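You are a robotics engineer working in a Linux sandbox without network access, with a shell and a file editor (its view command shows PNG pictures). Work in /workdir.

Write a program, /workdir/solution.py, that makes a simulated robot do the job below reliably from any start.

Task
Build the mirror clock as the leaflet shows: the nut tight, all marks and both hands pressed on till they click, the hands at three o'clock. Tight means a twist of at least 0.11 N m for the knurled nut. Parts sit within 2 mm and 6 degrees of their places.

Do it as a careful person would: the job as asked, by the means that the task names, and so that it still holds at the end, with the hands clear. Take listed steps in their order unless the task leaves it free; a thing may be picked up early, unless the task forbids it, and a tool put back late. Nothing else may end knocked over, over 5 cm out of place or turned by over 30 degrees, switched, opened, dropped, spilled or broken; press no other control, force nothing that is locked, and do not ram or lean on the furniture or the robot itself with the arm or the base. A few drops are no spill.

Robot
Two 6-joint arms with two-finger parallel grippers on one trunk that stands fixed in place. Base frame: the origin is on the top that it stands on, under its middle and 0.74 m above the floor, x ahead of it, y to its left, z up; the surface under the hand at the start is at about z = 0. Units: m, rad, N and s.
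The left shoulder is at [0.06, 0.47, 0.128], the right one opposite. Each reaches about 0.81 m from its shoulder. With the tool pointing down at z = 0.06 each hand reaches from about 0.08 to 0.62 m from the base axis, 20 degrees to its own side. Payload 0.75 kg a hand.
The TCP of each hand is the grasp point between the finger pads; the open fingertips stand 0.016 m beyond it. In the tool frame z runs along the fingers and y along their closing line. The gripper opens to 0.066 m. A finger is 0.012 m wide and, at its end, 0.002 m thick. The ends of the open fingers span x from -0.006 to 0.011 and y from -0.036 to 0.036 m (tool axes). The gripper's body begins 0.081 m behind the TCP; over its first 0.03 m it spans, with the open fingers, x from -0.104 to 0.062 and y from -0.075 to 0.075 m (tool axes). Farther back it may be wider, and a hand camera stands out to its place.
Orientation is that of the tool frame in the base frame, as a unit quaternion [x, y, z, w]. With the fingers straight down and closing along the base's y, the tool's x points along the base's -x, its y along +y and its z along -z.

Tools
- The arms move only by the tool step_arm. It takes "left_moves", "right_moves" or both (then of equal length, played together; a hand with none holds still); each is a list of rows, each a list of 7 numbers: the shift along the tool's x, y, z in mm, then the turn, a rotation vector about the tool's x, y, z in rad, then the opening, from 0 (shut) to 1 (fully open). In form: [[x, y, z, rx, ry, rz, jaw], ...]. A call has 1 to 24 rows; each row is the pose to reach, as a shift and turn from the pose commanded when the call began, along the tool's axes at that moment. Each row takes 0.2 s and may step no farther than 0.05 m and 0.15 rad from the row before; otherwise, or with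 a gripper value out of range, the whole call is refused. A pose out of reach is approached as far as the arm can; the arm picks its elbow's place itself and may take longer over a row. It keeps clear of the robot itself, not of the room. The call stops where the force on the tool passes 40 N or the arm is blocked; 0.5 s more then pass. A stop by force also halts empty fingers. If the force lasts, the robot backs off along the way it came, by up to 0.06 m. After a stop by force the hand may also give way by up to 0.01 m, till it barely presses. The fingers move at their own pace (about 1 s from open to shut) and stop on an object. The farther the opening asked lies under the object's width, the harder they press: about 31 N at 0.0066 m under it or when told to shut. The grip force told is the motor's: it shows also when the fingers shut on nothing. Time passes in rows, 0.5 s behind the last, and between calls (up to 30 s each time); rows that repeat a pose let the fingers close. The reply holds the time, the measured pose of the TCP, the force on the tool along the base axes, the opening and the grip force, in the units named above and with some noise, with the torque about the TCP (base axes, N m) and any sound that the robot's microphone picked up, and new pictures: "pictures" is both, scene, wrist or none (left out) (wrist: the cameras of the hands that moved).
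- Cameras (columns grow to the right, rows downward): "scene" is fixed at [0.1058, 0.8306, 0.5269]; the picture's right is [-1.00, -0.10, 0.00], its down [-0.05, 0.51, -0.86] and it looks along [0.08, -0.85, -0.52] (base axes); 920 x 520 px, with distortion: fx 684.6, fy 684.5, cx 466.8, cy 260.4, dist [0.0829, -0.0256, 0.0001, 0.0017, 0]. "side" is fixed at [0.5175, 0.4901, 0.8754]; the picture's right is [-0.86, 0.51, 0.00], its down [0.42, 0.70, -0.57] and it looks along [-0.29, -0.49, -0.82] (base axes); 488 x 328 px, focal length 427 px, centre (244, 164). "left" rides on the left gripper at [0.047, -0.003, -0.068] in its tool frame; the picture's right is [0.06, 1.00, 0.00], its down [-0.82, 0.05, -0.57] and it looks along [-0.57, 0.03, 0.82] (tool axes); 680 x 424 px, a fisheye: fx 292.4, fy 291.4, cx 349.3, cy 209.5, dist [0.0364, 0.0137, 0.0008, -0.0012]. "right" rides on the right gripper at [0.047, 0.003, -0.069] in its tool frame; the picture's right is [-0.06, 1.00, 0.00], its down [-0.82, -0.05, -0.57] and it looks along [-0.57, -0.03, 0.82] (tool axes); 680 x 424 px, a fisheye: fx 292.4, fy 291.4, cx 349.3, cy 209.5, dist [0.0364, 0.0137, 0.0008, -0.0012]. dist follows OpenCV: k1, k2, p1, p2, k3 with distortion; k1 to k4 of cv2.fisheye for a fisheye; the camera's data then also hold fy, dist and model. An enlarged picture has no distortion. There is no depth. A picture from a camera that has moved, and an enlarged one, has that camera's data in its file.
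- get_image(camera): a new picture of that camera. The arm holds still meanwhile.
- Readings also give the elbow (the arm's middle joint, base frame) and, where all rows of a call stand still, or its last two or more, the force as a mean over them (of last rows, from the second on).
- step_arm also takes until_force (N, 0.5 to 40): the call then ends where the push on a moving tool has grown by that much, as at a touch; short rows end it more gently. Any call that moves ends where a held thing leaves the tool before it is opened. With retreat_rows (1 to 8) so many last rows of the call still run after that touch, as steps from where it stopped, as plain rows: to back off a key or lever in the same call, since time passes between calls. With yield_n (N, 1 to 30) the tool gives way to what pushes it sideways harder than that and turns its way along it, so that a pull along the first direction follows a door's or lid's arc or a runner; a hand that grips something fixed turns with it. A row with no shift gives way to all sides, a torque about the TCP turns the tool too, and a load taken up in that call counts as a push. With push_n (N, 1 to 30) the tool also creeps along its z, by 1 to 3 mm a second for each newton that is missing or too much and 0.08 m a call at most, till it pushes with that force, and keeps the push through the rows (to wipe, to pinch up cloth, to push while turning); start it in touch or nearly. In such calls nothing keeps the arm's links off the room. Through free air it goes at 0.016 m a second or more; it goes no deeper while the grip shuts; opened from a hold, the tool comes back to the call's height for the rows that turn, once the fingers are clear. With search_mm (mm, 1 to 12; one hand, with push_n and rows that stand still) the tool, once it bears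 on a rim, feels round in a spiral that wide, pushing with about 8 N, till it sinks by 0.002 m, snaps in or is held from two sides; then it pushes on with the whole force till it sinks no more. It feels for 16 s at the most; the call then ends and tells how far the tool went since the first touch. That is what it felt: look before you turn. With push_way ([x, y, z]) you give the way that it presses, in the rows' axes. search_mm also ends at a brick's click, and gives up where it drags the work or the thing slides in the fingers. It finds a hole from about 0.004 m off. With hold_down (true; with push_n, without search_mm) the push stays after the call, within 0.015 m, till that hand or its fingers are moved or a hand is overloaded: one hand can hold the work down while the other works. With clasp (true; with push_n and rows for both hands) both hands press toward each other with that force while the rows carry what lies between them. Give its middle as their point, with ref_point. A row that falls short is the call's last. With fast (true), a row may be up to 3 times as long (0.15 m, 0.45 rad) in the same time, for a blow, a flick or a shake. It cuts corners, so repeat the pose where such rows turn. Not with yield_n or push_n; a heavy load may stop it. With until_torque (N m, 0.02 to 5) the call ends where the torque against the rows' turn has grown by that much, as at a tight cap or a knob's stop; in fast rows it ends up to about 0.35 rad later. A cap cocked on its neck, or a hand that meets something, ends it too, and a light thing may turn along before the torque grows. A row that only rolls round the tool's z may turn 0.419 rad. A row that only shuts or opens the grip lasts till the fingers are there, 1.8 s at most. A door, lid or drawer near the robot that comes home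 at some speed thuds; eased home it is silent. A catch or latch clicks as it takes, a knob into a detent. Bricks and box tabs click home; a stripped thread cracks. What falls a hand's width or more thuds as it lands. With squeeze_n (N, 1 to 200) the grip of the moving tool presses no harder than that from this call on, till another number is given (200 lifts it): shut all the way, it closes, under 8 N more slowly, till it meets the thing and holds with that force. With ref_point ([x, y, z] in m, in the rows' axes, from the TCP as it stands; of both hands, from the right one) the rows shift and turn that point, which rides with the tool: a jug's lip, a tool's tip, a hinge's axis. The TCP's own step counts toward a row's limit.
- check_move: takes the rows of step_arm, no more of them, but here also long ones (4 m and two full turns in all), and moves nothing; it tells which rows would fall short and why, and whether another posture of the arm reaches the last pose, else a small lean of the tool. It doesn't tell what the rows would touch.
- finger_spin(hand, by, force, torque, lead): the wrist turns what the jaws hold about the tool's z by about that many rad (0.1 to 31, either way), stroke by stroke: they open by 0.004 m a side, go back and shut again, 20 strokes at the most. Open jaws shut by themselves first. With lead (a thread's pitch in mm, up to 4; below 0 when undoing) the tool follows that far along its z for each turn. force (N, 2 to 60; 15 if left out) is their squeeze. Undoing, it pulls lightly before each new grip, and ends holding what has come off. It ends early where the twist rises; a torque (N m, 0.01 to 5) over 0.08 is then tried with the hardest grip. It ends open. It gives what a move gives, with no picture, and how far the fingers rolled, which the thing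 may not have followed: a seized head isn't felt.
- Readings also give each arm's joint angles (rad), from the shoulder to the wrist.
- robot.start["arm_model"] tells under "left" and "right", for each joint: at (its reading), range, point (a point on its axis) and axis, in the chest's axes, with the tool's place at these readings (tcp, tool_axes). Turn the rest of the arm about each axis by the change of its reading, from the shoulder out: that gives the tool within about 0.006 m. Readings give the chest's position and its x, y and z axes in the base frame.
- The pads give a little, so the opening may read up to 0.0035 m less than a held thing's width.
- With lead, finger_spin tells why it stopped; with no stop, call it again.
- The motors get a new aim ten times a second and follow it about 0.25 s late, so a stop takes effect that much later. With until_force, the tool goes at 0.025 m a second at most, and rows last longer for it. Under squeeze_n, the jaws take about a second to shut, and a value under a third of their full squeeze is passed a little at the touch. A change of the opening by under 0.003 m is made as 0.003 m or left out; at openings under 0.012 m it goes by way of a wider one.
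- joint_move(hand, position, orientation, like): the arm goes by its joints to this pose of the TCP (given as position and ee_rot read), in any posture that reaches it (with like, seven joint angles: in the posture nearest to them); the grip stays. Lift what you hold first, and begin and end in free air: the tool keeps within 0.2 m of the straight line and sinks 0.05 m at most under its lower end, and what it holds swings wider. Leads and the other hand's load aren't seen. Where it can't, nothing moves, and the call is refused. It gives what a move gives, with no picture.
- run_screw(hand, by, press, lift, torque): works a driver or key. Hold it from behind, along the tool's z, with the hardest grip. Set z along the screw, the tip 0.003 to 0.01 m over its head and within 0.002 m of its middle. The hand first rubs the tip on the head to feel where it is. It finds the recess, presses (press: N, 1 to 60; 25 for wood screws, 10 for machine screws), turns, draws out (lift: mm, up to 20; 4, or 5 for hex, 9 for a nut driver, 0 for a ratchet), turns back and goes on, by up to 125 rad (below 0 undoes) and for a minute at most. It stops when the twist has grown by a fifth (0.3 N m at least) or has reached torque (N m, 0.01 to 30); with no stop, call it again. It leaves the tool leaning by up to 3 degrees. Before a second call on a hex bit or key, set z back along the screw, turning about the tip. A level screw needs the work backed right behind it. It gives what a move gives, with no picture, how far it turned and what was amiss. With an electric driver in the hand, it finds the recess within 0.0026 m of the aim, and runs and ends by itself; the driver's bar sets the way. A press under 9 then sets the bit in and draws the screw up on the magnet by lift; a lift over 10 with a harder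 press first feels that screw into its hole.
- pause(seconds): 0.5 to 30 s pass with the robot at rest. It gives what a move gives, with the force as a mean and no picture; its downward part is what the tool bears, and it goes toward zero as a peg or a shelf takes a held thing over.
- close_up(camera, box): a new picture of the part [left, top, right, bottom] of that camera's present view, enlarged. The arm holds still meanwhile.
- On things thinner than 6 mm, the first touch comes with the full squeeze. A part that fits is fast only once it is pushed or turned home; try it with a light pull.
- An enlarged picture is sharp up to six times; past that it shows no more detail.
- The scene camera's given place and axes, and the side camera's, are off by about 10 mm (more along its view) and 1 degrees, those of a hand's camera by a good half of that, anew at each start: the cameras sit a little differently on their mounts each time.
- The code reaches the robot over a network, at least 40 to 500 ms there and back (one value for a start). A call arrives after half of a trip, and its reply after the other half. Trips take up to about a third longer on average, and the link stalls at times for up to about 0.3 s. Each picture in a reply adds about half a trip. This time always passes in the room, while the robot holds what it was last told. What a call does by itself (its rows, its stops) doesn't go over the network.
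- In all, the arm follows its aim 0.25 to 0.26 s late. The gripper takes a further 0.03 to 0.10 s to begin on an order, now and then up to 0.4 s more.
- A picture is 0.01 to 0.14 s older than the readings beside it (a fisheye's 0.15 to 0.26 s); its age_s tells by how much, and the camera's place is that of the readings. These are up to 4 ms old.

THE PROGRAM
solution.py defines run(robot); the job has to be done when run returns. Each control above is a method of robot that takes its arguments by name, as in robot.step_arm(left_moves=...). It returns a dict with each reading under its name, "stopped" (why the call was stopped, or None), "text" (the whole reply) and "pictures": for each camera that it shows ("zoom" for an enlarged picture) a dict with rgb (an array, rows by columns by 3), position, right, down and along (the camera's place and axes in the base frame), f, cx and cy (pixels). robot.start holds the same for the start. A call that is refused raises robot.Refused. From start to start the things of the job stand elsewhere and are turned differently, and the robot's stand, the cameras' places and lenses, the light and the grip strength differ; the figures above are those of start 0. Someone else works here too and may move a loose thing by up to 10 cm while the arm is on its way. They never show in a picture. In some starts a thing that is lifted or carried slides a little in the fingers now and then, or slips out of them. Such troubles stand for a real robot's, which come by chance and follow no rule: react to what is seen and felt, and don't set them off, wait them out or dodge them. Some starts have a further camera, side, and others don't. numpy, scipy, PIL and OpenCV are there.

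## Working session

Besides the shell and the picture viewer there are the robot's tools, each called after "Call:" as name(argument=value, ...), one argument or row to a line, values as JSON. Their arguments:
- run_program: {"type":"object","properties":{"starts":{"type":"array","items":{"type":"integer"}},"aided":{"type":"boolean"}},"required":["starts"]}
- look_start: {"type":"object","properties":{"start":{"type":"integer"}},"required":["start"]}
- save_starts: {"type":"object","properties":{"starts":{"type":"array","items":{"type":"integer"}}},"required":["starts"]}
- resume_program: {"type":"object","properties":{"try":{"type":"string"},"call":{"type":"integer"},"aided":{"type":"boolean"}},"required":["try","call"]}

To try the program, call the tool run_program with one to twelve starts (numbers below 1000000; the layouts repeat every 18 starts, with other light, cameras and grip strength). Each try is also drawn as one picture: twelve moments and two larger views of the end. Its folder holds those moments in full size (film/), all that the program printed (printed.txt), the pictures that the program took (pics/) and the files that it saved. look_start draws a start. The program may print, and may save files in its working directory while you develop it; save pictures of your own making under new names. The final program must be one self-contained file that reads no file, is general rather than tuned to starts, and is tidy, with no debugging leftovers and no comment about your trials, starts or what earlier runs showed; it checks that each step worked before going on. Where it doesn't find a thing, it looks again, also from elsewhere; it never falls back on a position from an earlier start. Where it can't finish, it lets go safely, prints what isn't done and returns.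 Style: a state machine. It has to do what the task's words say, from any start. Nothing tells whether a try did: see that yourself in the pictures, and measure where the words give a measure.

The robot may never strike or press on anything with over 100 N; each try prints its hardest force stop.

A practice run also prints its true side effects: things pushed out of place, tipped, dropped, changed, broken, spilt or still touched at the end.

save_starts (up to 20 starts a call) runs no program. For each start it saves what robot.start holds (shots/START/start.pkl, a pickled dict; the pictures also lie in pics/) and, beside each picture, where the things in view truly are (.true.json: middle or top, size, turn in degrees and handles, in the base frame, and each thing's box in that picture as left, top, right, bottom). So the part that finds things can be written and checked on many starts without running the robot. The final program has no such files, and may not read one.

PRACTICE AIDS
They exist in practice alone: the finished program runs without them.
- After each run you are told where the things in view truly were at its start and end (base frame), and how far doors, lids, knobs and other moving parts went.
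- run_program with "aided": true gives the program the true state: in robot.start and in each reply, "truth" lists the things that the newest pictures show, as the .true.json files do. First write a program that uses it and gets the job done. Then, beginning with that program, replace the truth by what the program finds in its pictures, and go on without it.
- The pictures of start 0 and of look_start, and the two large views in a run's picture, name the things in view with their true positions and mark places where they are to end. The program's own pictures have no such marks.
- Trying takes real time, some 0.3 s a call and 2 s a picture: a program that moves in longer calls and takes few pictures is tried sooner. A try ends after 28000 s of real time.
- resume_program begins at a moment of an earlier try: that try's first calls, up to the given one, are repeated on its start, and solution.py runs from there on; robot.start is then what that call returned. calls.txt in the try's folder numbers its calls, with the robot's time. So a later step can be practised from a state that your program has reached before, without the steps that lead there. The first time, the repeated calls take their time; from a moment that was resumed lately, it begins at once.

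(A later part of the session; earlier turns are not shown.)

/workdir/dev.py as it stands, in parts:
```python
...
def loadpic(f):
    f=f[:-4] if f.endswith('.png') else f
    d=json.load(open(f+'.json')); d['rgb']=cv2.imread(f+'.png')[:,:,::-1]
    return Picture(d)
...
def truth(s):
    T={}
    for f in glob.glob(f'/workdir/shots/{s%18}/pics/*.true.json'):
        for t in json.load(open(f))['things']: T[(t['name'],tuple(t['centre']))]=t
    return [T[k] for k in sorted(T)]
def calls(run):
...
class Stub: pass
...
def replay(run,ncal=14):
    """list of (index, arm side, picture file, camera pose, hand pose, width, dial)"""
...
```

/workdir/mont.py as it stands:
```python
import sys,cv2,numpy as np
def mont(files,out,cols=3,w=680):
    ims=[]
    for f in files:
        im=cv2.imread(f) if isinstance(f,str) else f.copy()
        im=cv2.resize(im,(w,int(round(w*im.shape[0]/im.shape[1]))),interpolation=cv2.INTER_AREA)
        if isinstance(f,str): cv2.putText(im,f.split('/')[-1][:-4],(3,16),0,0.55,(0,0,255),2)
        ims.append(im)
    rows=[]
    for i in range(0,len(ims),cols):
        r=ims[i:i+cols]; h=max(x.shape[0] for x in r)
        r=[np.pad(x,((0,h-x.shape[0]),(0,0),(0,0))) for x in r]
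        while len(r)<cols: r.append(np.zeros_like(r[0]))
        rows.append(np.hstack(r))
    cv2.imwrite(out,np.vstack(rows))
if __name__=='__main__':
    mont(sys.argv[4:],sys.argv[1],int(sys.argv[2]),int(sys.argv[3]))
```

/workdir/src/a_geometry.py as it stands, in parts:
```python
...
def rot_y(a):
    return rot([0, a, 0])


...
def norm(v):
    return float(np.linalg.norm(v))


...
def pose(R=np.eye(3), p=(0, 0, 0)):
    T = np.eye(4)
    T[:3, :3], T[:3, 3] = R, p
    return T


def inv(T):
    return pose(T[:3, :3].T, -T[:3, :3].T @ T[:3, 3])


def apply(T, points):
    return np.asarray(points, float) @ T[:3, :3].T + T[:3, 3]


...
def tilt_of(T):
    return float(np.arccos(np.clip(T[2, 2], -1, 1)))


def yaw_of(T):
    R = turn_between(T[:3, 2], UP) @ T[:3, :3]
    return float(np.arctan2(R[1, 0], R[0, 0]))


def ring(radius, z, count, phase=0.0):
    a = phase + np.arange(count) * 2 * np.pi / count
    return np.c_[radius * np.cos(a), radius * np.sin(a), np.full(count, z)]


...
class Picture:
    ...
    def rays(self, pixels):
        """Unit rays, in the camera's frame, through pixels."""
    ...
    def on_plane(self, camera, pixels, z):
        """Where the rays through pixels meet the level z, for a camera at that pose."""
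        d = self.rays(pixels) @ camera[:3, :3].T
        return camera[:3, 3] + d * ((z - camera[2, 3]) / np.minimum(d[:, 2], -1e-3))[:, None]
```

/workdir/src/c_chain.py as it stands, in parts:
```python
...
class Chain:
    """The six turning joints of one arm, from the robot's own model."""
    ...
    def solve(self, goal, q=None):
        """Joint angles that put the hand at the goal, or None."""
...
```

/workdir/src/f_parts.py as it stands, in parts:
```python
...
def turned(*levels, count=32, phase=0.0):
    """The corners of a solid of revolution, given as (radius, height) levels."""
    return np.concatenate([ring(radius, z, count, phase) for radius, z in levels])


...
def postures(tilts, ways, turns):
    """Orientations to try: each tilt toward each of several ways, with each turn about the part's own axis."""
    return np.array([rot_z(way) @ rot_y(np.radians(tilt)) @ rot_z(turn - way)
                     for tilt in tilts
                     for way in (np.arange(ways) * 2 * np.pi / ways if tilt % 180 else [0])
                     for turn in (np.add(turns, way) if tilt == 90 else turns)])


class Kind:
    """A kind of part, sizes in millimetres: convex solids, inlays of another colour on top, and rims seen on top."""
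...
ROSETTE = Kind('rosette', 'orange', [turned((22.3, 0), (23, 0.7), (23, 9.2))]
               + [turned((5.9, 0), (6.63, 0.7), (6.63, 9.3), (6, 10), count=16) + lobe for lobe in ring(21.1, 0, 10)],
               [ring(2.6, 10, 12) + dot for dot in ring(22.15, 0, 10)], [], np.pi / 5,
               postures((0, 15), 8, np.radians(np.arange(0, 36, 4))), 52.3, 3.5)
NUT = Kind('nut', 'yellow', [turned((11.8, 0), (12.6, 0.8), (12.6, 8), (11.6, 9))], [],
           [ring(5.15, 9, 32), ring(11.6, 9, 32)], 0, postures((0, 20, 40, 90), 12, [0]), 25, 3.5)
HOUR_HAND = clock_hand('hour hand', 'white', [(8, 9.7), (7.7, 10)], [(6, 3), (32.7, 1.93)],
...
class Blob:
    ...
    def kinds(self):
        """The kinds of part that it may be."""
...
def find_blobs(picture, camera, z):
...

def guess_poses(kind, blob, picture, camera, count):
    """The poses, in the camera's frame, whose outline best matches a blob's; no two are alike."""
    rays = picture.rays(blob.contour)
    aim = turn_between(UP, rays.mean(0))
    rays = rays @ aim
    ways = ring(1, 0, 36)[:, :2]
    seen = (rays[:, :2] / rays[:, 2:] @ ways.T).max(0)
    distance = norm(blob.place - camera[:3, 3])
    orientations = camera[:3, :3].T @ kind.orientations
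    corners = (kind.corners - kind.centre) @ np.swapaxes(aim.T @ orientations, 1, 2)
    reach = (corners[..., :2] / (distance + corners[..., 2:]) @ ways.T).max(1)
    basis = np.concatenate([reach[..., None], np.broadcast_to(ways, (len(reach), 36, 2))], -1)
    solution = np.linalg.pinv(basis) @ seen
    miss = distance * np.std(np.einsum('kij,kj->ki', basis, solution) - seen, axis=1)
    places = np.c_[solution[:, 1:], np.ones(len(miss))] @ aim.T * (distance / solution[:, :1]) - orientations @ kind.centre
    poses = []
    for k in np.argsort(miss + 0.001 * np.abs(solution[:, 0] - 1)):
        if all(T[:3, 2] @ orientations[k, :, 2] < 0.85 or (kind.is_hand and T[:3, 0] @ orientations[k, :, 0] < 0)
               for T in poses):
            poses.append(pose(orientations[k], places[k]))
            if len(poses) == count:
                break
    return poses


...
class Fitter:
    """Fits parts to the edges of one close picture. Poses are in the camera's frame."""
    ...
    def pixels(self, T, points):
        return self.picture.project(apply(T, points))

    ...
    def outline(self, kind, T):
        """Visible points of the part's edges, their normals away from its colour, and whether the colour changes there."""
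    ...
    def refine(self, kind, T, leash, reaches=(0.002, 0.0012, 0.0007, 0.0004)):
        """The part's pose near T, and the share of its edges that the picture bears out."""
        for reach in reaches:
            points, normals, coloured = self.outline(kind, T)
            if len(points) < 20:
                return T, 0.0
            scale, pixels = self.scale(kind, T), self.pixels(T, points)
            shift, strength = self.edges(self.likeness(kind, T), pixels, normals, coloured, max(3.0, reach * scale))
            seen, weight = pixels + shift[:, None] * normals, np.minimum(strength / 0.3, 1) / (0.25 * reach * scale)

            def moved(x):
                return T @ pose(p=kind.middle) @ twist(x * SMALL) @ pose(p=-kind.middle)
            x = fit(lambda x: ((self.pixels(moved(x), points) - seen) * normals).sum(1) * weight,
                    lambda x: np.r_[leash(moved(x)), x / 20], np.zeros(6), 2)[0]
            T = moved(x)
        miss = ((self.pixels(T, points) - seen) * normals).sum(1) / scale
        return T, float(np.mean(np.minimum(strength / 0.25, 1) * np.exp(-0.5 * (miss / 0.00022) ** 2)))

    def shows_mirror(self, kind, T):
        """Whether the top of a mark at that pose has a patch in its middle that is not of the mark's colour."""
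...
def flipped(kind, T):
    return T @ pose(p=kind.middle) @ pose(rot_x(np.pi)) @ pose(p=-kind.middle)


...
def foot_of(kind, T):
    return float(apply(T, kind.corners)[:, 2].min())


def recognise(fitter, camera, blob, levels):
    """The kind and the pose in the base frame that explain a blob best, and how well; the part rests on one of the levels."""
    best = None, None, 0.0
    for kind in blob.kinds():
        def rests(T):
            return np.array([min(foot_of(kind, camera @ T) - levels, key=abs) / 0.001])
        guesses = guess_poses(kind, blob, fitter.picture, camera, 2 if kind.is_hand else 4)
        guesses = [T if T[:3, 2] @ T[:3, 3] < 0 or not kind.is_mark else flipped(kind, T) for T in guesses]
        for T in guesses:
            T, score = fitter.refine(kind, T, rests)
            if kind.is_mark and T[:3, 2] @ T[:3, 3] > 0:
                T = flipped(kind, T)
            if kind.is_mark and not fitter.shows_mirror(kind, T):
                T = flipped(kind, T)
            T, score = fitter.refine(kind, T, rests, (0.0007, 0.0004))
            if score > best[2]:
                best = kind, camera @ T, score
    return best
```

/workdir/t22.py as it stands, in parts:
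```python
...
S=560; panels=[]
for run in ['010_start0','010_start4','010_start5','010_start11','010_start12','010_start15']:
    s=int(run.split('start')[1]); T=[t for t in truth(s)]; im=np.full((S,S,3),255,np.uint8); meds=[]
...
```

View /workdir/my/m.jpg

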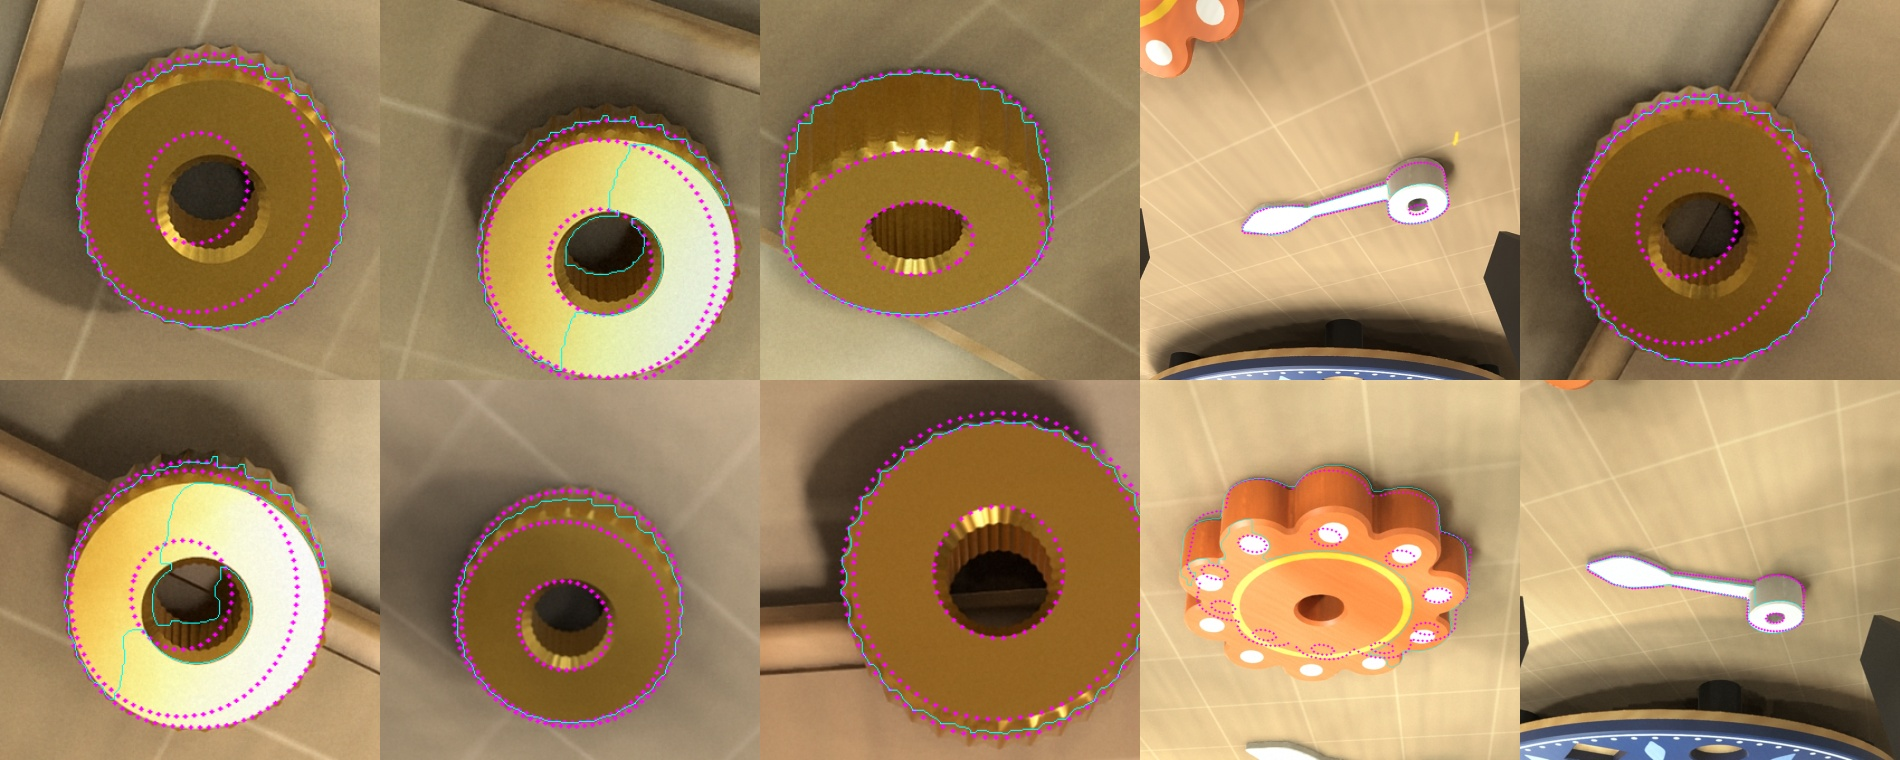

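```bash
cd /workdir && python3 - <<'E'
s=open('src/f_parts.py').read()
s=s.replace('''def guess_poses(kind, blob, picture, camera, count):
    """The poses, in the camera's frame, whose outline best matches a blob's; no two are alike."""''','''def guess_poses(kind, blob, picture, camera, count):
    """The poses, in the camera's frame, whose outline best matches a blob's; the first is upright, no two are alike."""''')
s=s.replace('''    for k in np.argsort(miss + 0.001 * np.abs(solution[:, 0] - 1)):
''','''    order = np.argsort(miss + 0.001 * np.abs(solution[:, 0] - 1))
    for k in [order[kind.orientations[order, 2, 2] > 0.99][0], *order]:
''')
s=s.replace("np.exp(-0.5 * (miss / 0.00022) ** 2)))","np.exp(-0.5 * (miss / (0.0004 if kind is NUT else 0.00022)) ** 2)))")
a=s.index("def recognise(")
s=s[:a]+'''def recognise(fitter, camera, blob, levels):
    """The kind and the pose in the base frame that explain a blob best, and how well; the part rests on one of the levels."""
    best = None, None, 0.0
    for kind in blob.kinds():
        def rests(T):
            return np.array([min(foot_of(kind, camera @ T) - levels, key=abs) / 0.001])
        for k, guess in enumerate(guess_poses(kind, blob, fitter.picture, camera, 2 if kind.is_hand else 6)):
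            if kind.is_mark and guess[:3, 2] @ guess[:3, 3] > 0:
                guess = flipped(kind, guess)
            give = 0.05 if k else 0.003
            T, _ = fitter.refine(kind, guess, lambda T: np.r_[rests(T), (T[:3, 2] - guess[:3, 2]) / give], (0.0035, 0.002, 0.0012))
            if kind.is_mark and not fitter.shows_mirror(kind, T):
                T = flipped(kind, T)
            T, score = fitter.refine(kind, T, rests, (0.001, 0.0007, 0.0004))
            score -= 0.05 * (tilt_of(camera @ T) > 0.12) + 0.03 * max(abs(rests(T)[0]) - 2.5, 0)
            if score > best[2]:
                best = kind, camera @ T, score
    return best
'''
open('src/f_parts.py','w').write(s)
E
python3 t25.py 010_start0 010_start11 009_start0 009_start12 011_start12 011_start15 2>&1 | cut -d'[' -f1,2 | tail -50; python3 t24.py 010_start0 010_start4 010_start5 010_start11 | awk '{print $1,$2,$3,$4,$NF}' | paste - - - -
```

```text
010 0 050 yellow 29 ['yel t29 f1.5 s0.92', 'nut t33 f-2.6 s0.66'] 
010 0 053 yellow 29 ['yel t29 f1.1 s0.92', 'nut t6 f8.0 s0.65'] 
010 0 056 yellow 29 ['yel t29 f1.9 s0.91', 'nut t28 f1.1 s0.69'] 
010 11 052 nut 37 ['yel t167 f8.4 s0.67', 'nut t35 f2.5 s0.80'] 
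010 11 055 nut 37 ['yel t27 f9.9 s0.58', 'nut t28 f3.4 s0.67'] 
010 11 058 nut 37 ['yel t45 f-0.2 s0.32', 'nut t36 f3.0 s0.93'] 
009 0 021 rosett 0 ['ros t0 f9.6 s0.97'] 
009 0 023 rosett 0 ['ros t0 f9.5 s0.96'] 
009 0 026 rosett 0 ['ros t0 f9.9 s0.94'] 
009 0 028 hour h 0 ['hou t2 f10.2 s0.87'] 
009 0 031 hour h 0 ['hou t2 f9.8 s0.90'] 
009 0 034 hour h 0 ['hou t3 f9.2 s0.78'] 
009 0 183 nut 0 ['yel t25 f10.9 s0.57', 'nut t6 f10.1 s0.80'] 
009 0 185 nut 0 ['yel t116 f-0.6 s0.58', 'nut t5 f10.5 s0.86'] 
009 0 187 nut 0 ['yel t126 f0.6 s0.56', 'nut t1 f10.7 s0.88'] 
009 0 190 minute 0 ['min t1 f9.0 s0.92'] 
009 0 192 minute 0 ['min t1 f9.2 s0.92'] 
009 0 194 minute 0 ['min t2 f8.7 s0.95'] 
009 12 020 rosett 0 ['ros t0 f9.5 s0.97'] 
009 12 023 rosett 0 ['ros t0 f8.9 s0.96'] 
009 12 026 rosett 0 ['ros t0 f9.1 s0.96'] 
009 12 028 hour h 0 ['hou t2 f8.5 s0.89'] 
009 12 031 hour h 0 ['hou t2 f7.8 s0.84'] 
009 12 034 hour h 0 ['hou t1 f9.8 s0.76'] 
009 12 213 nut 0 ['yel t24 f10.6 s0.55', 'nut t9 f8.9 s0.73'] 
009 12 216 nut 0 ['yel t9 f6.4 s0.48', 'nut t9 f9.1 s0.76'] 
009 12 218 nut 0 ['yel t125 f0.2 s0.57', 'nut t1 f10.7 s0.89'] 
009 12 220 minute 0 ['min t1 f9.9 s0.93'] 
009 12 222 minute 0 ['min t1 f11.0 s0.95'] 
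009 12 225 minute 0 ['min t1 f9.3 s0.88'] 
011 12 019 rosett 0 ['ros t0 f9.3 s0.97'] 
011 12 048 nut 0 ['yel t26 f8.2 s0.52', 'nut t9 f9.1 s0.73'] 
011 12 171 hour h 0 ['hou t1 f8.8 s0.87'] 
011 12 231 minute 0 ['min t2 f10.0 s0.92'] 
011 15 019 rosett 0 ['ros t0 f9.5 s0.96'] 
011 15 047 nut 0 ['yel t33 f1.7 s0.45', 'nut t6 f9.3 s0.78'] 
011 15 155 hour h 0 ['hou t3 f8.9 s0.91'] 
011 15 216 minute 0 ['min t1 f9.0 s0.92'] 
0/024 red t1/0 s0.91 0.4s	0/032 gre t87/90 s0.84 0.4s	0/035 gre t90/90 s0.86 0.4s	0/038 gre t91/90 s0.86 0.4s
0/040 red t0/0 s0.88 0.4s	0/043 gre t89/90 s0.88 0.4s	0/045 gre t90/90 s0.91 0.4s	0/048 gre t91/90 s0.92 0.4s
0/050 yel t29/29 s0.92 0.8s	0/053 yel t29/29 s0.92 0.9s	0/056 yel t29/29 s0.91 0.8s	0/058 red t0/0 s0.89 0.4s
4/024 red t26/27 s0.86 0.4s	4/027 red t27/27 s0.81 0.4s	4/030 red t27/27 s0.75 0.4s	4/038 red t1/0 s0.86 0.5s
4/040 red t90/90 s0.90 0.4s	4/043 red t91/90 s0.90 0.4s	4/046 red t90/90 s0.86 0.4s	5/024 ros t17/17 s0.90 0.2s
5/027 ros t9/17 s0.29 0.2s	5/030 ros t0/17 s0.26 0.2s	5/032 red t1/0 s0.88 0.5s	5/034 gre t30/29 s0.90 0.4s
5/037 gre t30/29 s0.87 0.5s	5/040 gre t30/29 s0.92 0.4s	11/024 red t2/0 s0.85 0.4s	11/027 red t44/42 s0.86 0.5s
11/029 red t43/42 s0.85 0.4s	11/032 red t41/42 s0.73 0.4s	11/040 gre t89/90 s0.91 0.4s	11/042 gre t90/90 s0.85 0.4s
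11/045 gre t91/90 s0.87 0.4s	11/047 red t1/0 s0.87 0.4s	11/050 red t1/0 s0.88 0.4s	11/052 nut t35/37 s0.80 0.9s
11/055 nut t28/37 s0.67 0.8s	11/058 nut t36/37 s0.93 0.8s		
```

```bash
cd /workdir && python3 - <<'E'
s=open('src/f_parts.py').read()
s=s.replace("if all(T[:3, 2] @ orientations[k, :, 2] < 0.85 or (kind.is_hand","if all(T[:3, 2] @ orientations[k, :, 2] < (0.985 if kind is ROSETTE else 0.88) or (kind.is_hand")
s=s.replace("postures((0, 15), 8, np.radians(np.arange(0, 36, 4)))","postures((0, 15), 12, np.radians(np.arange(0, 36, 4)))")
a=s.index("def recognise(")
s=s[:a]+'''def recognise(fitter, camera, blob, levels):
    """The kind and the pose in the base frame that explain a blob best, and how well; the part rests on one of the levels."""
    best = None, None, 0.0
    for kind in blob.kinds():
        def rests(T):
            return np.array([min(foot_of(kind, camera @ T) - levels, key=abs) / 0.001])

        def keeps(axis, give):
            return lambda T: np.r_[rests(T), np.cross(T[:3, 2], axis) / give]
        for k, guess in enumerate(guess_poses(kind, blob, fitter.picture, camera, 2 if kind.is_hand else 6)):
            if kind.is_mark and guess[:3, 2] @ guess[:3, 3] > 0:
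                guess = flipped(kind, guess)
            T, _ = fitter.refine(kind, guess, keeps(guess[:3, 2], 0.05 if k else 0.003), (0.0035, 0.002, 0.0012))
            if kind.is_mark and not fitter.shows_mirror(kind, T):
                T = flipped(kind, T)
            T, score = fitter.refine(kind, T, keeps(guess[:3, 2], 1 if k else 0.003), (0.001, 0.0007, 0.0004))
            score -= 0.08 * (k > 0) + 0.03 * max(abs(rests(T)[0]) - 2.5, 0)
            if score > best[2]:
                best = kind, camera @ T, score
    return best
'''
open('src/f_parts.py','w').write(s)
E
python3 t25.py 010_start0 010_start11 009_start0 009_start12 011_start12 011_start15 2>&1 | cut -d'[' -f1,2 | grep -v -e minute -e rosett; python3 t24.py 010_start5 | awk '{print $1,$2,$3,$4,$NF}' | paste - - - -
```

```text
010 0 050 yellow 29 ['yel t29 f1.5 s0.89', 'nut t34 f-2.7 s0.63'] 
010 0 053 yellow 29 ['yel t29 f1.1 s0.89', 'nut t0 f9.0 s0.63'] 
010 0 056 yellow 29 ['yel t29 f1.9 s0.88', 'nut t27 f1.1 s0.66'] 
010 11 052 nut 37 ['yel t167 f8.4 s0.63', 'nut t35 f2.5 s0.77'] 
010 11 055 nut 37 ['yel t27 f10.0 s0.56', 'nut t0 f6.4 s0.64'] 
010 11 058 nut 37 ['yel t45 f-0.2 s0.29', 'nut t36 f3.0 s0.90'] 
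009 0 028 hour h 0 ['hou t0 f10.1 s0.88'] 
009 0 031 hour h 0 ['hou t0 f9.6 s0.90'] 
009 0 034 hour h 0 ['hou t0 f9.9 s0.75'] 
009 0 183 nut 0 ['yel t25 f11.0 s0.54', 'nut t0 f10.1 s0.72'] 
009 0 185 nut 0 ['yel t116 f-0.6 s0.55', 'nut t0 f11.9 s0.80'] 
009 0 187 nut 0 ['yel t126 f0.6 s0.53', 'nut t1 f11.2 s0.87'] 
009 12 028 hour h 0 ['hou t0 f9.3 s0.88'] 
009 12 031 hour h 0 ['hou t0 f9.1 s0.81'] 
009 12 034 hour h 0 ['hou t0 f9.5 s0.74'] 
009 12 213 nut 0 ['yel t24 f10.5 s0.48', 'nut t0 f8.9 s0.71'] 
009 12 216 nut 0 ['yel t0 f1.9 s0.42', 'nut t0 f11.6 s0.73'] 
009 12 218 nut 0 ['yel t126 f0.3 s0.53', 'nut t1 f11.4 s0.87'] 
011 12 048 nut 0 ['yel t27 f8.2 s0.48', 'nut t0 f9.2 s0.71'] 
011 12 171 hour h 0 ['hou t0 f9.2 s0.87'] 
011 15 047 nut 0 ['yel t33 f1.7 s0.42', 'nut t0 f9.7 s0.71'] 
011 15 155 hour h 0 ['hou t0 f9.7 s0.89'] 
5/024 ros t17/17 s0.86 0.8s	5/027 ros t17/17 s0.85 0.8s	5/030 ros t16/17 s0.79 0.8s	5/032 red t0/0 s0.87 0.4s
5/034 gre t30/29 s0.87 0.4s	5/037 gre t30/29 s0.84 0.4s	5/040 gre t30/29 s0.89 0.4s	
```

```bash
cd /workdir && cat > t27.py <<'E'
from dev import *
ims=[]
for run,ns in (('009_start0',('183','185','187')),('010_start11',('058',))):
    s=int(run.split('start')[1]); T=truth(s)
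    for r in replay(run):
        if not r['zoom'] or os.path.basename(r['file'])[:3] not in ns: continue
        p=loadpic(r['file']); cam=r['cam']; c=p.on_plane(cam,[[340,340]],0.014)[0]; K=NUT
        F=Fitter(p,r['mount'],r['width']); b=[b for b in sorted(find_blobs(p,cam,0.014),key=lambda b:norm(b.place-c)) if b.kinds() and b.colour==K.colour][0]
        b.kinds=lambda:[K]; k,W,sc=recognise(F,cam,b,np.array([0,0.008,0.036])); Tc=inv(cam)@W
        u=F.pixels(Tc,K.middle); h=150; z=3
        im=cv2.warpAffine(p.rgb[:,:,::-1],np.array([[z,0,-z*(u[0]-h)],[0,z,-z*(u[1]-h)]]),(2*h*z,2*h*z),flags=cv2.INTER_CUBIC)
        im=(255*(im/255.)**0.7).astype(np.uint8)
        P,N,c=F.outline(K,Tc)
        for v in (F.pixels(Tc,P)-u+h)*z: cv2.circle(im,tuple(np.round(v).astype(int)),2,(255,0,255),-1)
        ims.append(cv2.resize(im,(600,600),interpolation=cv2.INTER_AREA))
cv2.imwrite('my/m.jpg',np.vstack([np.hstack(ims[:2]),np.hstack(ims[2:])]))
E
python3 t27.py
```

```text
(no output)
```

View /workdir/my/m.jpg

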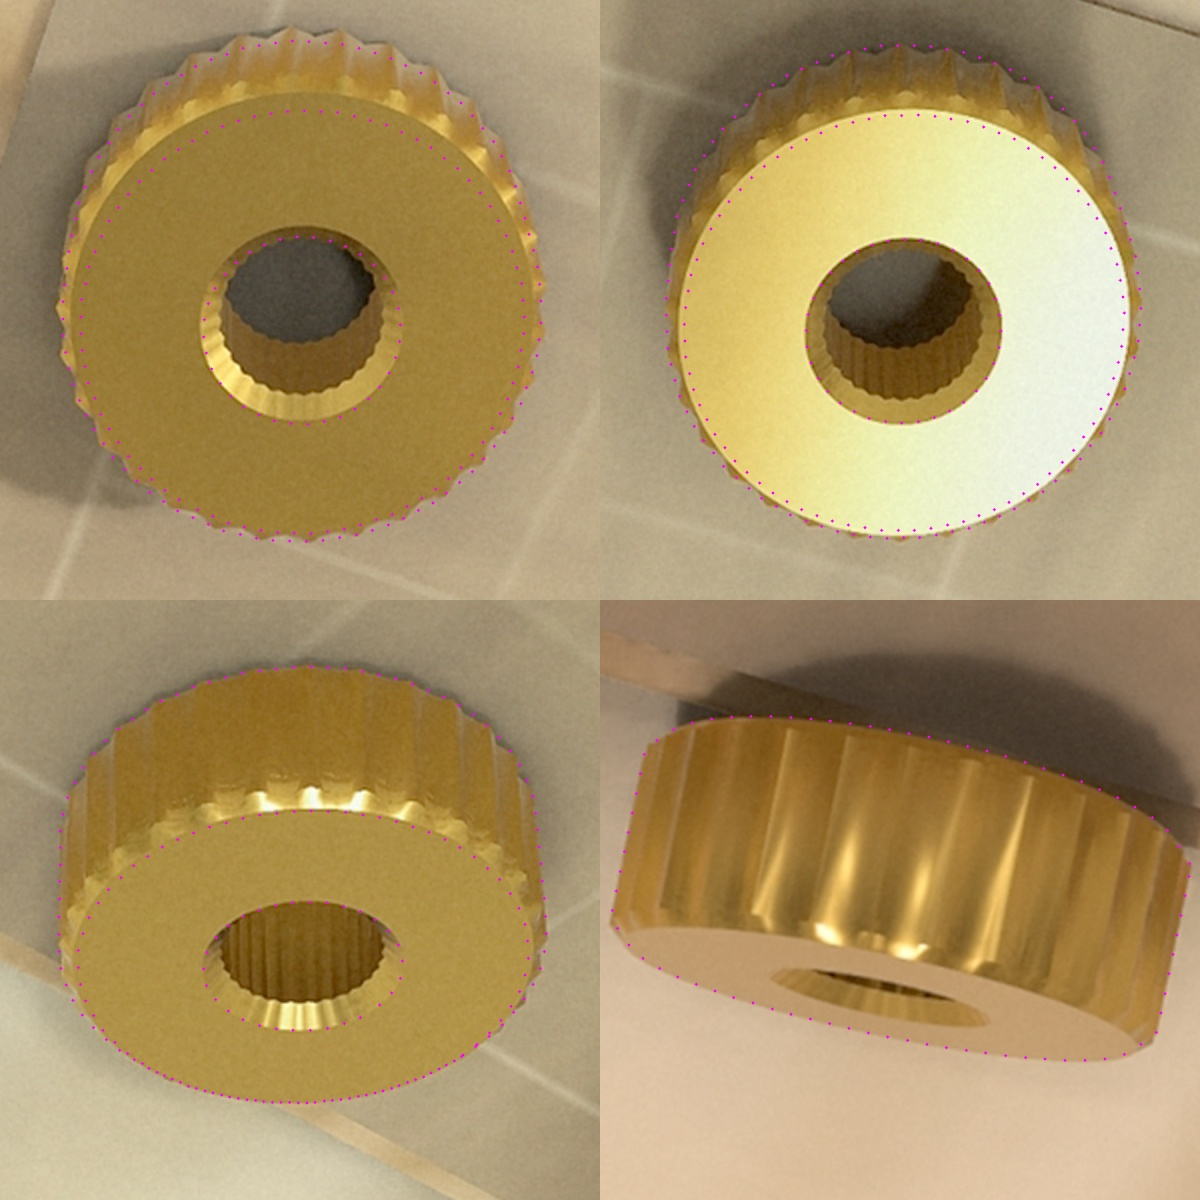

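```bash
cd /workdir && cat > t28.py <<'E'
from dev import *
import dev
D=[]
for run,ns in (('009_start0',('183','185','187')),('009_start12',('213','216','218')),('011_start12',('048',)),('011_start15',('047',)),('010_start11',('052','055','058'))):
    for r in replay(run):
        if not r['zoom'] or os.path.basename(r['file'])[:3] not in ns: continue
        p=loadpic(r['file']); cam=r['cam']; c=p.on_plane(cam,[[340,340]],0.014)[0]
        F=Fitter(p,r['mount'],r['width']); b=[b for b in sorted(find_blobs(p,cam,0.014),key=lambda b:norm(b.place-c)) if b.kinds() and b.colour=='yellow'][0]
        D.append((F,cam,b))
for R,top,bore,bot,h in ((12.6,11.6,5.15,11.8,9),(12.75,12,5.25,12.3,9),(12.65,12,5.25,12.6,9),(12.75,12,5.25,12.7,9.5),(12.75,12,5.2,12,10),(12.8,12.1,5.3,12.1,9.5)):
    K=Kind('nut','yellow',[turned((bot,0),(R,0.7),(R,h-0.8),(top,h))],[],[ring(bore,h,32),ring(top,h,32)],0,postures((0,20,40,90),12,[0]),25,3.5); dev.NUT=K
    o=[]
    for F,cam,b in D:
        b.kinds=lambda:[K]; k,W,sc=recognise(F,cam,b,np.array([0,0.008,0.036])); o.append((np.degrees(tilt_of(W)),foot_of(k,W)*1000,sc))
    o=np.array(o); print(R,top,bore,bot,h,'tilt',o[:,0].round().astype(int),'foot',o[:,1].round(1),'s',o[:,2].round(2),o[:,2].mean().round(3))
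E
python3 t28.py
```

```text
12.6 11.6 5.15 11.8 9 tilt [ 0  0  1  0  0  1  0  0 35 29 36] foot [10.2 11.7 11.   9.  11.7 11.1  9.2  9.8  2.   3.4  2.6] s [0.71 0.78 0.87 0.7  0.73 0.86 0.7  0.69 0.75 0.64 0.91] 0.759
12.75 12 5.25 12.3 9 tilt [ 0  0  0  0  0  0  0  0 36 30 36] foot [10.7 10.5  9.7 10.  10.7  9.9 10.4  9.7  0.8  0.8  1.2] s [0.85 0.91 0.91 0.84 0.86 0.91 0.84 0.82 0.82 0.7  0.91] 0.853
12.65 12 5.25 12.6 9 tilt [ 0  0  0  0  0  0  0  0 36 29 37] foot [11.  10.7 10.  10.5 10.9  9.8 10.7 10.   0.5  1.6  1.4] s [0.86 0.93 0.87 0.85 0.87 0.89 0.85 0.83 0.81 0.71 0.9 ] 0.851
12.75 12 5.25 12.7 9.5 tilt [ 0  0  0  0  0  0  0  0 36 27 38] foot [10.3  9.9  9.3  9.6 10.3  9.3  9.9  9.  -0.3  0.9  0.3] s [0.85 0.9  0.82 0.83 0.84 0.83 0.83 0.8  0.74 0.69 0.87] 0.82
12.75 12 5.2 12 10 tilt [ 0  0  0  0  0  0  0  0 36 27 38] foot [ 9.7  9.5  8.8  9.2 10.   8.   9.4  8.5 -0.7  0.7 -2.1] s [0.84 0.9  0.82 0.82 0.85 0.82 0.83 0.79 0.76 0.69 0.8 ] 0.813
12.8 12.1 5.3 12.1 9.5 tilt [ 0  0  0  0  0  0  0  0 36 29 37] foot [ 9.5  9.1  8.5  8.7  9.3  8.5  9.   8.3 -0.3  0.5  0.3] s [0.87 0.92 0.91 0.85 0.87 0.91 0.85 0.82 0.81 0.7  0.91] 0.856
```

```bash
cd /workdir && python3 - <<'E'
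s=open('src/f_parts.py').read()
s=s.replace("[turned((11.8, 0), (12.6, 0.8), (12.6, 8), (11.6, 9))], [],\n           [ring(5.15, 9, 32), ring(11.6, 9, 32)]","[turned((12.2, 0), (12.8, 0.7), (12.8, 8.4), (12.05, 9.2))], [],\n           [ring(5.27, 9.2, 32), ring(12.05, 9.2, 32)]")
open('src/f_parts.py','w').write(s)
E
cat > t29.py <<'E'
from dev import *
C=calls('010_start11'); r=Stub(); r.start=C[0][2]
ch=Chain(r.start,'left'); print(ch.range.T); print(ch.points); print(ch.axes.round(3)); print(apply(inv(ch.hand),ch.points).round(4))
print(r.start['arm_model']['left']['range'])
for z in (0.012,0.045,0.09):
  for lean in (0.5,0.25,0,-0.25,-0.5):
    ok=[]
    for sp in np.arange(0.08,0.75,0.005):
        T=pose(rot_y(lean),ch.shoulder*[1,1,0]+[sp,0,z]); q=ch.solve(T)
        if q is not None and (q>ch.range[:,0]+0.05).all() and (q<ch.range[:,1]-0.05).all(): ok.append((sp,q,T))
    w=apply(inv(ch.hand),ch.points[4]); 
    print(z,lean,[(round(sp,3),round(norm(apply(T,w)-ch.shoulder),3),q[[1,2,4]].round(2).tolist()) for sp,q,T in (ok[0],ok[-1])])
p=loadpic('start0/pics/000_scene')
for uv in ((650,150),(620,150),(742,0),(708,0),(635,285),(620,255),(625,235)):
    d=p.rays([uv])[0]@p.read[:3,:3].T; print(uv,(p.read[:3,3]-d*p.read[1,3]/d[1]).round(3))
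E
python3 t29.py; ls shots/11/pics shots/4/pics
```

```text
[[-3.0543 -1.8151  0.0349 -3.0543 -1.8326 -3.0543]
 [ 3.0543  1.2217  3.1067  3.0543  2.1991  3.0543]]
[[0.0598 0.4701 0.08  ]
 [0.0598 0.4701 0.128 ]
 [0.1782 0.3053 0.3569]
 [0.2913 0.1478 0.406 ]
 [0.3479 0.0691 0.4305]
 [0.3463 0.0711 0.3258]]
[[ 0.     0.    -1.   ]
 [ 0.812  0.583  0.   ]
 [ 0.812  0.583  0.   ]
 [-0.566  0.787 -0.245]
 [ 0.812  0.583 -0.001]
 [ 0.015 -0.02   1.   ]]
[[-0.2818  0.3926 -0.1467]
 [-0.2825  0.3936 -0.0987]
 [-0.1666  0.2339  0.1351]
 [-0.0535  0.078   0.1889]
 [ 0.0031  0.0001  0.2158]
 [ 0.003  -0.      0.111 ]]
[[-3.05433, 3.05433], [-1.81514, 1.22173], [0.0, 0.0], [0.03491, 3.10669], [-3.05433, 3.05433], [-1.8326, 2.19911], [-3.05433, 3.05433]]
0.012 0.5 [(np.float64(0.08), 0.2, [-0.2, 2.67, 1.18]), (np.float64(0.49), 0.6, [1.12, 0.46, 2.06])]
0.012 0.25 [(np.float64(0.08), 0.165, [-0.48, 2.79, 1.09]), (np.float64(0.54), 0.603, [1.13, 0.38, 1.88])]
0.012 0 [(np.float64(0.08), 0.13, [-0.81, 2.91, 1.05]), (np.float64(0.59), 0.601, [1.09, 0.44, 1.61])]
0.012 -0.25 [(np.float64(0.08), 0.098, [-1.24, 3.01, 1.12]), (np.float64(0.645), 0.602, [1.1, 0.43, 1.36])]
0.012 -0.5 [(np.float64(0.145), 0.087, [-1.02, 3.05, 0.61]), (np.float64(0.7), 0.604, [1.17, 0.36, 1.11])]
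0.045 0.5 [(np.float64(0.08), 0.214, [-0.32, 2.62, 1.35]), (np.float64(0.485), 0.6, [1.07, 0.47, 2.11])]
0.045 0.25 [(np.float64(0.08), 0.185, [-0.6, 2.72, 1.27]), (np.float64(0.535), 0.604, [1.1, 0.33, 1.96])]
0.045 0 [(np.float64(0.08), 0.157, [-0.91, 2.81, 1.24]), (np.float64(0.585), 0.603, [1.05, 0.4, 1.69])]
0.045 -0.25 [(np.float64(0.08), 0.13, [-1.28, 2.9, 1.26]), (np.float64(0.64), 0.603, [1.07, 0.39, 1.44])]
0.045 -0.5 [(np.float64(0.08), 0.11, [-1.72, 2.97, 1.39]), (np.float64(0.695), 0.604, [1.12, 0.36, 1.17])]
0.09 0.5 [(np.float64(0.08), 0.239, [-0.45, 2.53, 1.56]), (np.float64(0.47), 0.595, [0.93, 0.57, 2.14])]
0.09 0.25 [(np.float64(0.08), 0.218, [-0.7, 2.6, 1.49]), (np.float64(0.525), 0.606, [1.07, 0.24, 2.09])]
0.09 0 [(np.float64(0.08), 0.196, [-0.97, 2.68, 1.44]), (np.float64(0.575), 0.605, [1.02, 0.32, 1.81])]
0.09 -0.25 [(np.float64(0.08), 0.174, [-1.27, 2.75, 1.41]), (np.float64(0.63), 0.605, [1.02, 0.33, 1.54])]
0.09 -0.5 [(np.float64(0.08), 0.154, [-1.61, 2.82, 1.43]), (np.float64(0.685), 0.604, [1.04, 0.36, 1.25])]
(650, 150) [-0.045  0.     0.199]
(620, 150) [-0.008  0.     0.198]
(742, 0) [-0.117  0.     0.375]
(708, 0) [-0.081  0.     0.375]
(635, 285) [-0.052  0.    -0.003]
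(620, 255) [-0.026  0.     0.045]
(625, 235) [-0.029  0.     0.076]
shots/11/pics:
000_left.json
000_left.png
000_left.true.json
000_right.json
000_right.png
000_right.true.json
000_scene.json
000_scene.png
000_scene.true.json
000_side.json
000_side.png
000_side.true.json

shots/4/pics:
000_left.json
000_left.png
000_left.true.json
000_right.json
000_right.png
000_right.true.json
000_scene.json
000_scene.png
000_scene.true.json
000_side.json
000_side.png
000_side.true.json
```

```bash
cd /workdir && cat > t30.py <<'E'
from dev import *
p=loadpic('start0/pics/000_scene')
P=p.on_plane(p.read,[(168,345),(262,210),(111,428),(438,451)],0.003); print(P)
d=p.rays([(0,140)])[0]@p.read[:3,:3].T; print(p.read[:3,3]+d*(P[0,1]-p.read[1,3])/d[1])
d=p.rays([(148,28)])[0]@p.read[:3,:3].T; print(p.read[:3,3]+d*(P[1,1]-p.read[1,3])/d[1])
for run in ('010_start0','010_start4','010_start5','010_start11','010_start12','010_start15'):
    D=replay(run)[-1]['dial']; print(run,D[:3,3],np.degrees(yaw_of(D)))
ims=[cv2.resize(cv2.imread(f'shots/{s}/pics/000_scene.png'),(460,260),interpolation=cv2.INTER_AREA) for s in (1,2,3,4,7,8,11,13,16)]
cv2.imwrite('my/m.jpg',np.vstack([np.hstack(ims[k:k+3]) for k in (0,3,6)]))
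E
python3 t30.py
```

```text
[[ 0.532   0.1988  0.003 ]
 [ 0.5468 -0.1644  0.003 ]
 [ 0.5248  0.3364  0.003 ]
 [ 0.1825  0.3394  0.003 ]]
[0.6462 0.1988 0.2601]
[ 0.6673 -0.1644  0.2914]
010_start0 [ 0.3055 -0.0107  0.0361] -0.2883485386608589
010_start4 [ 0.3127 -0.0591  0.0361] 0.3461040011247087
010_start5 [0.3088 0.0411 0.0359] -0.0646579477177456
010_start11 [ 0.3066 -0.1098  0.0359] 0.12307456808236357
010_start12 [ 0.2091 -0.0116  0.0361] -0.16261733666911612
010_start15 [ 0.2589 -0.0111  0.036 ] 0.2935665765814617
```

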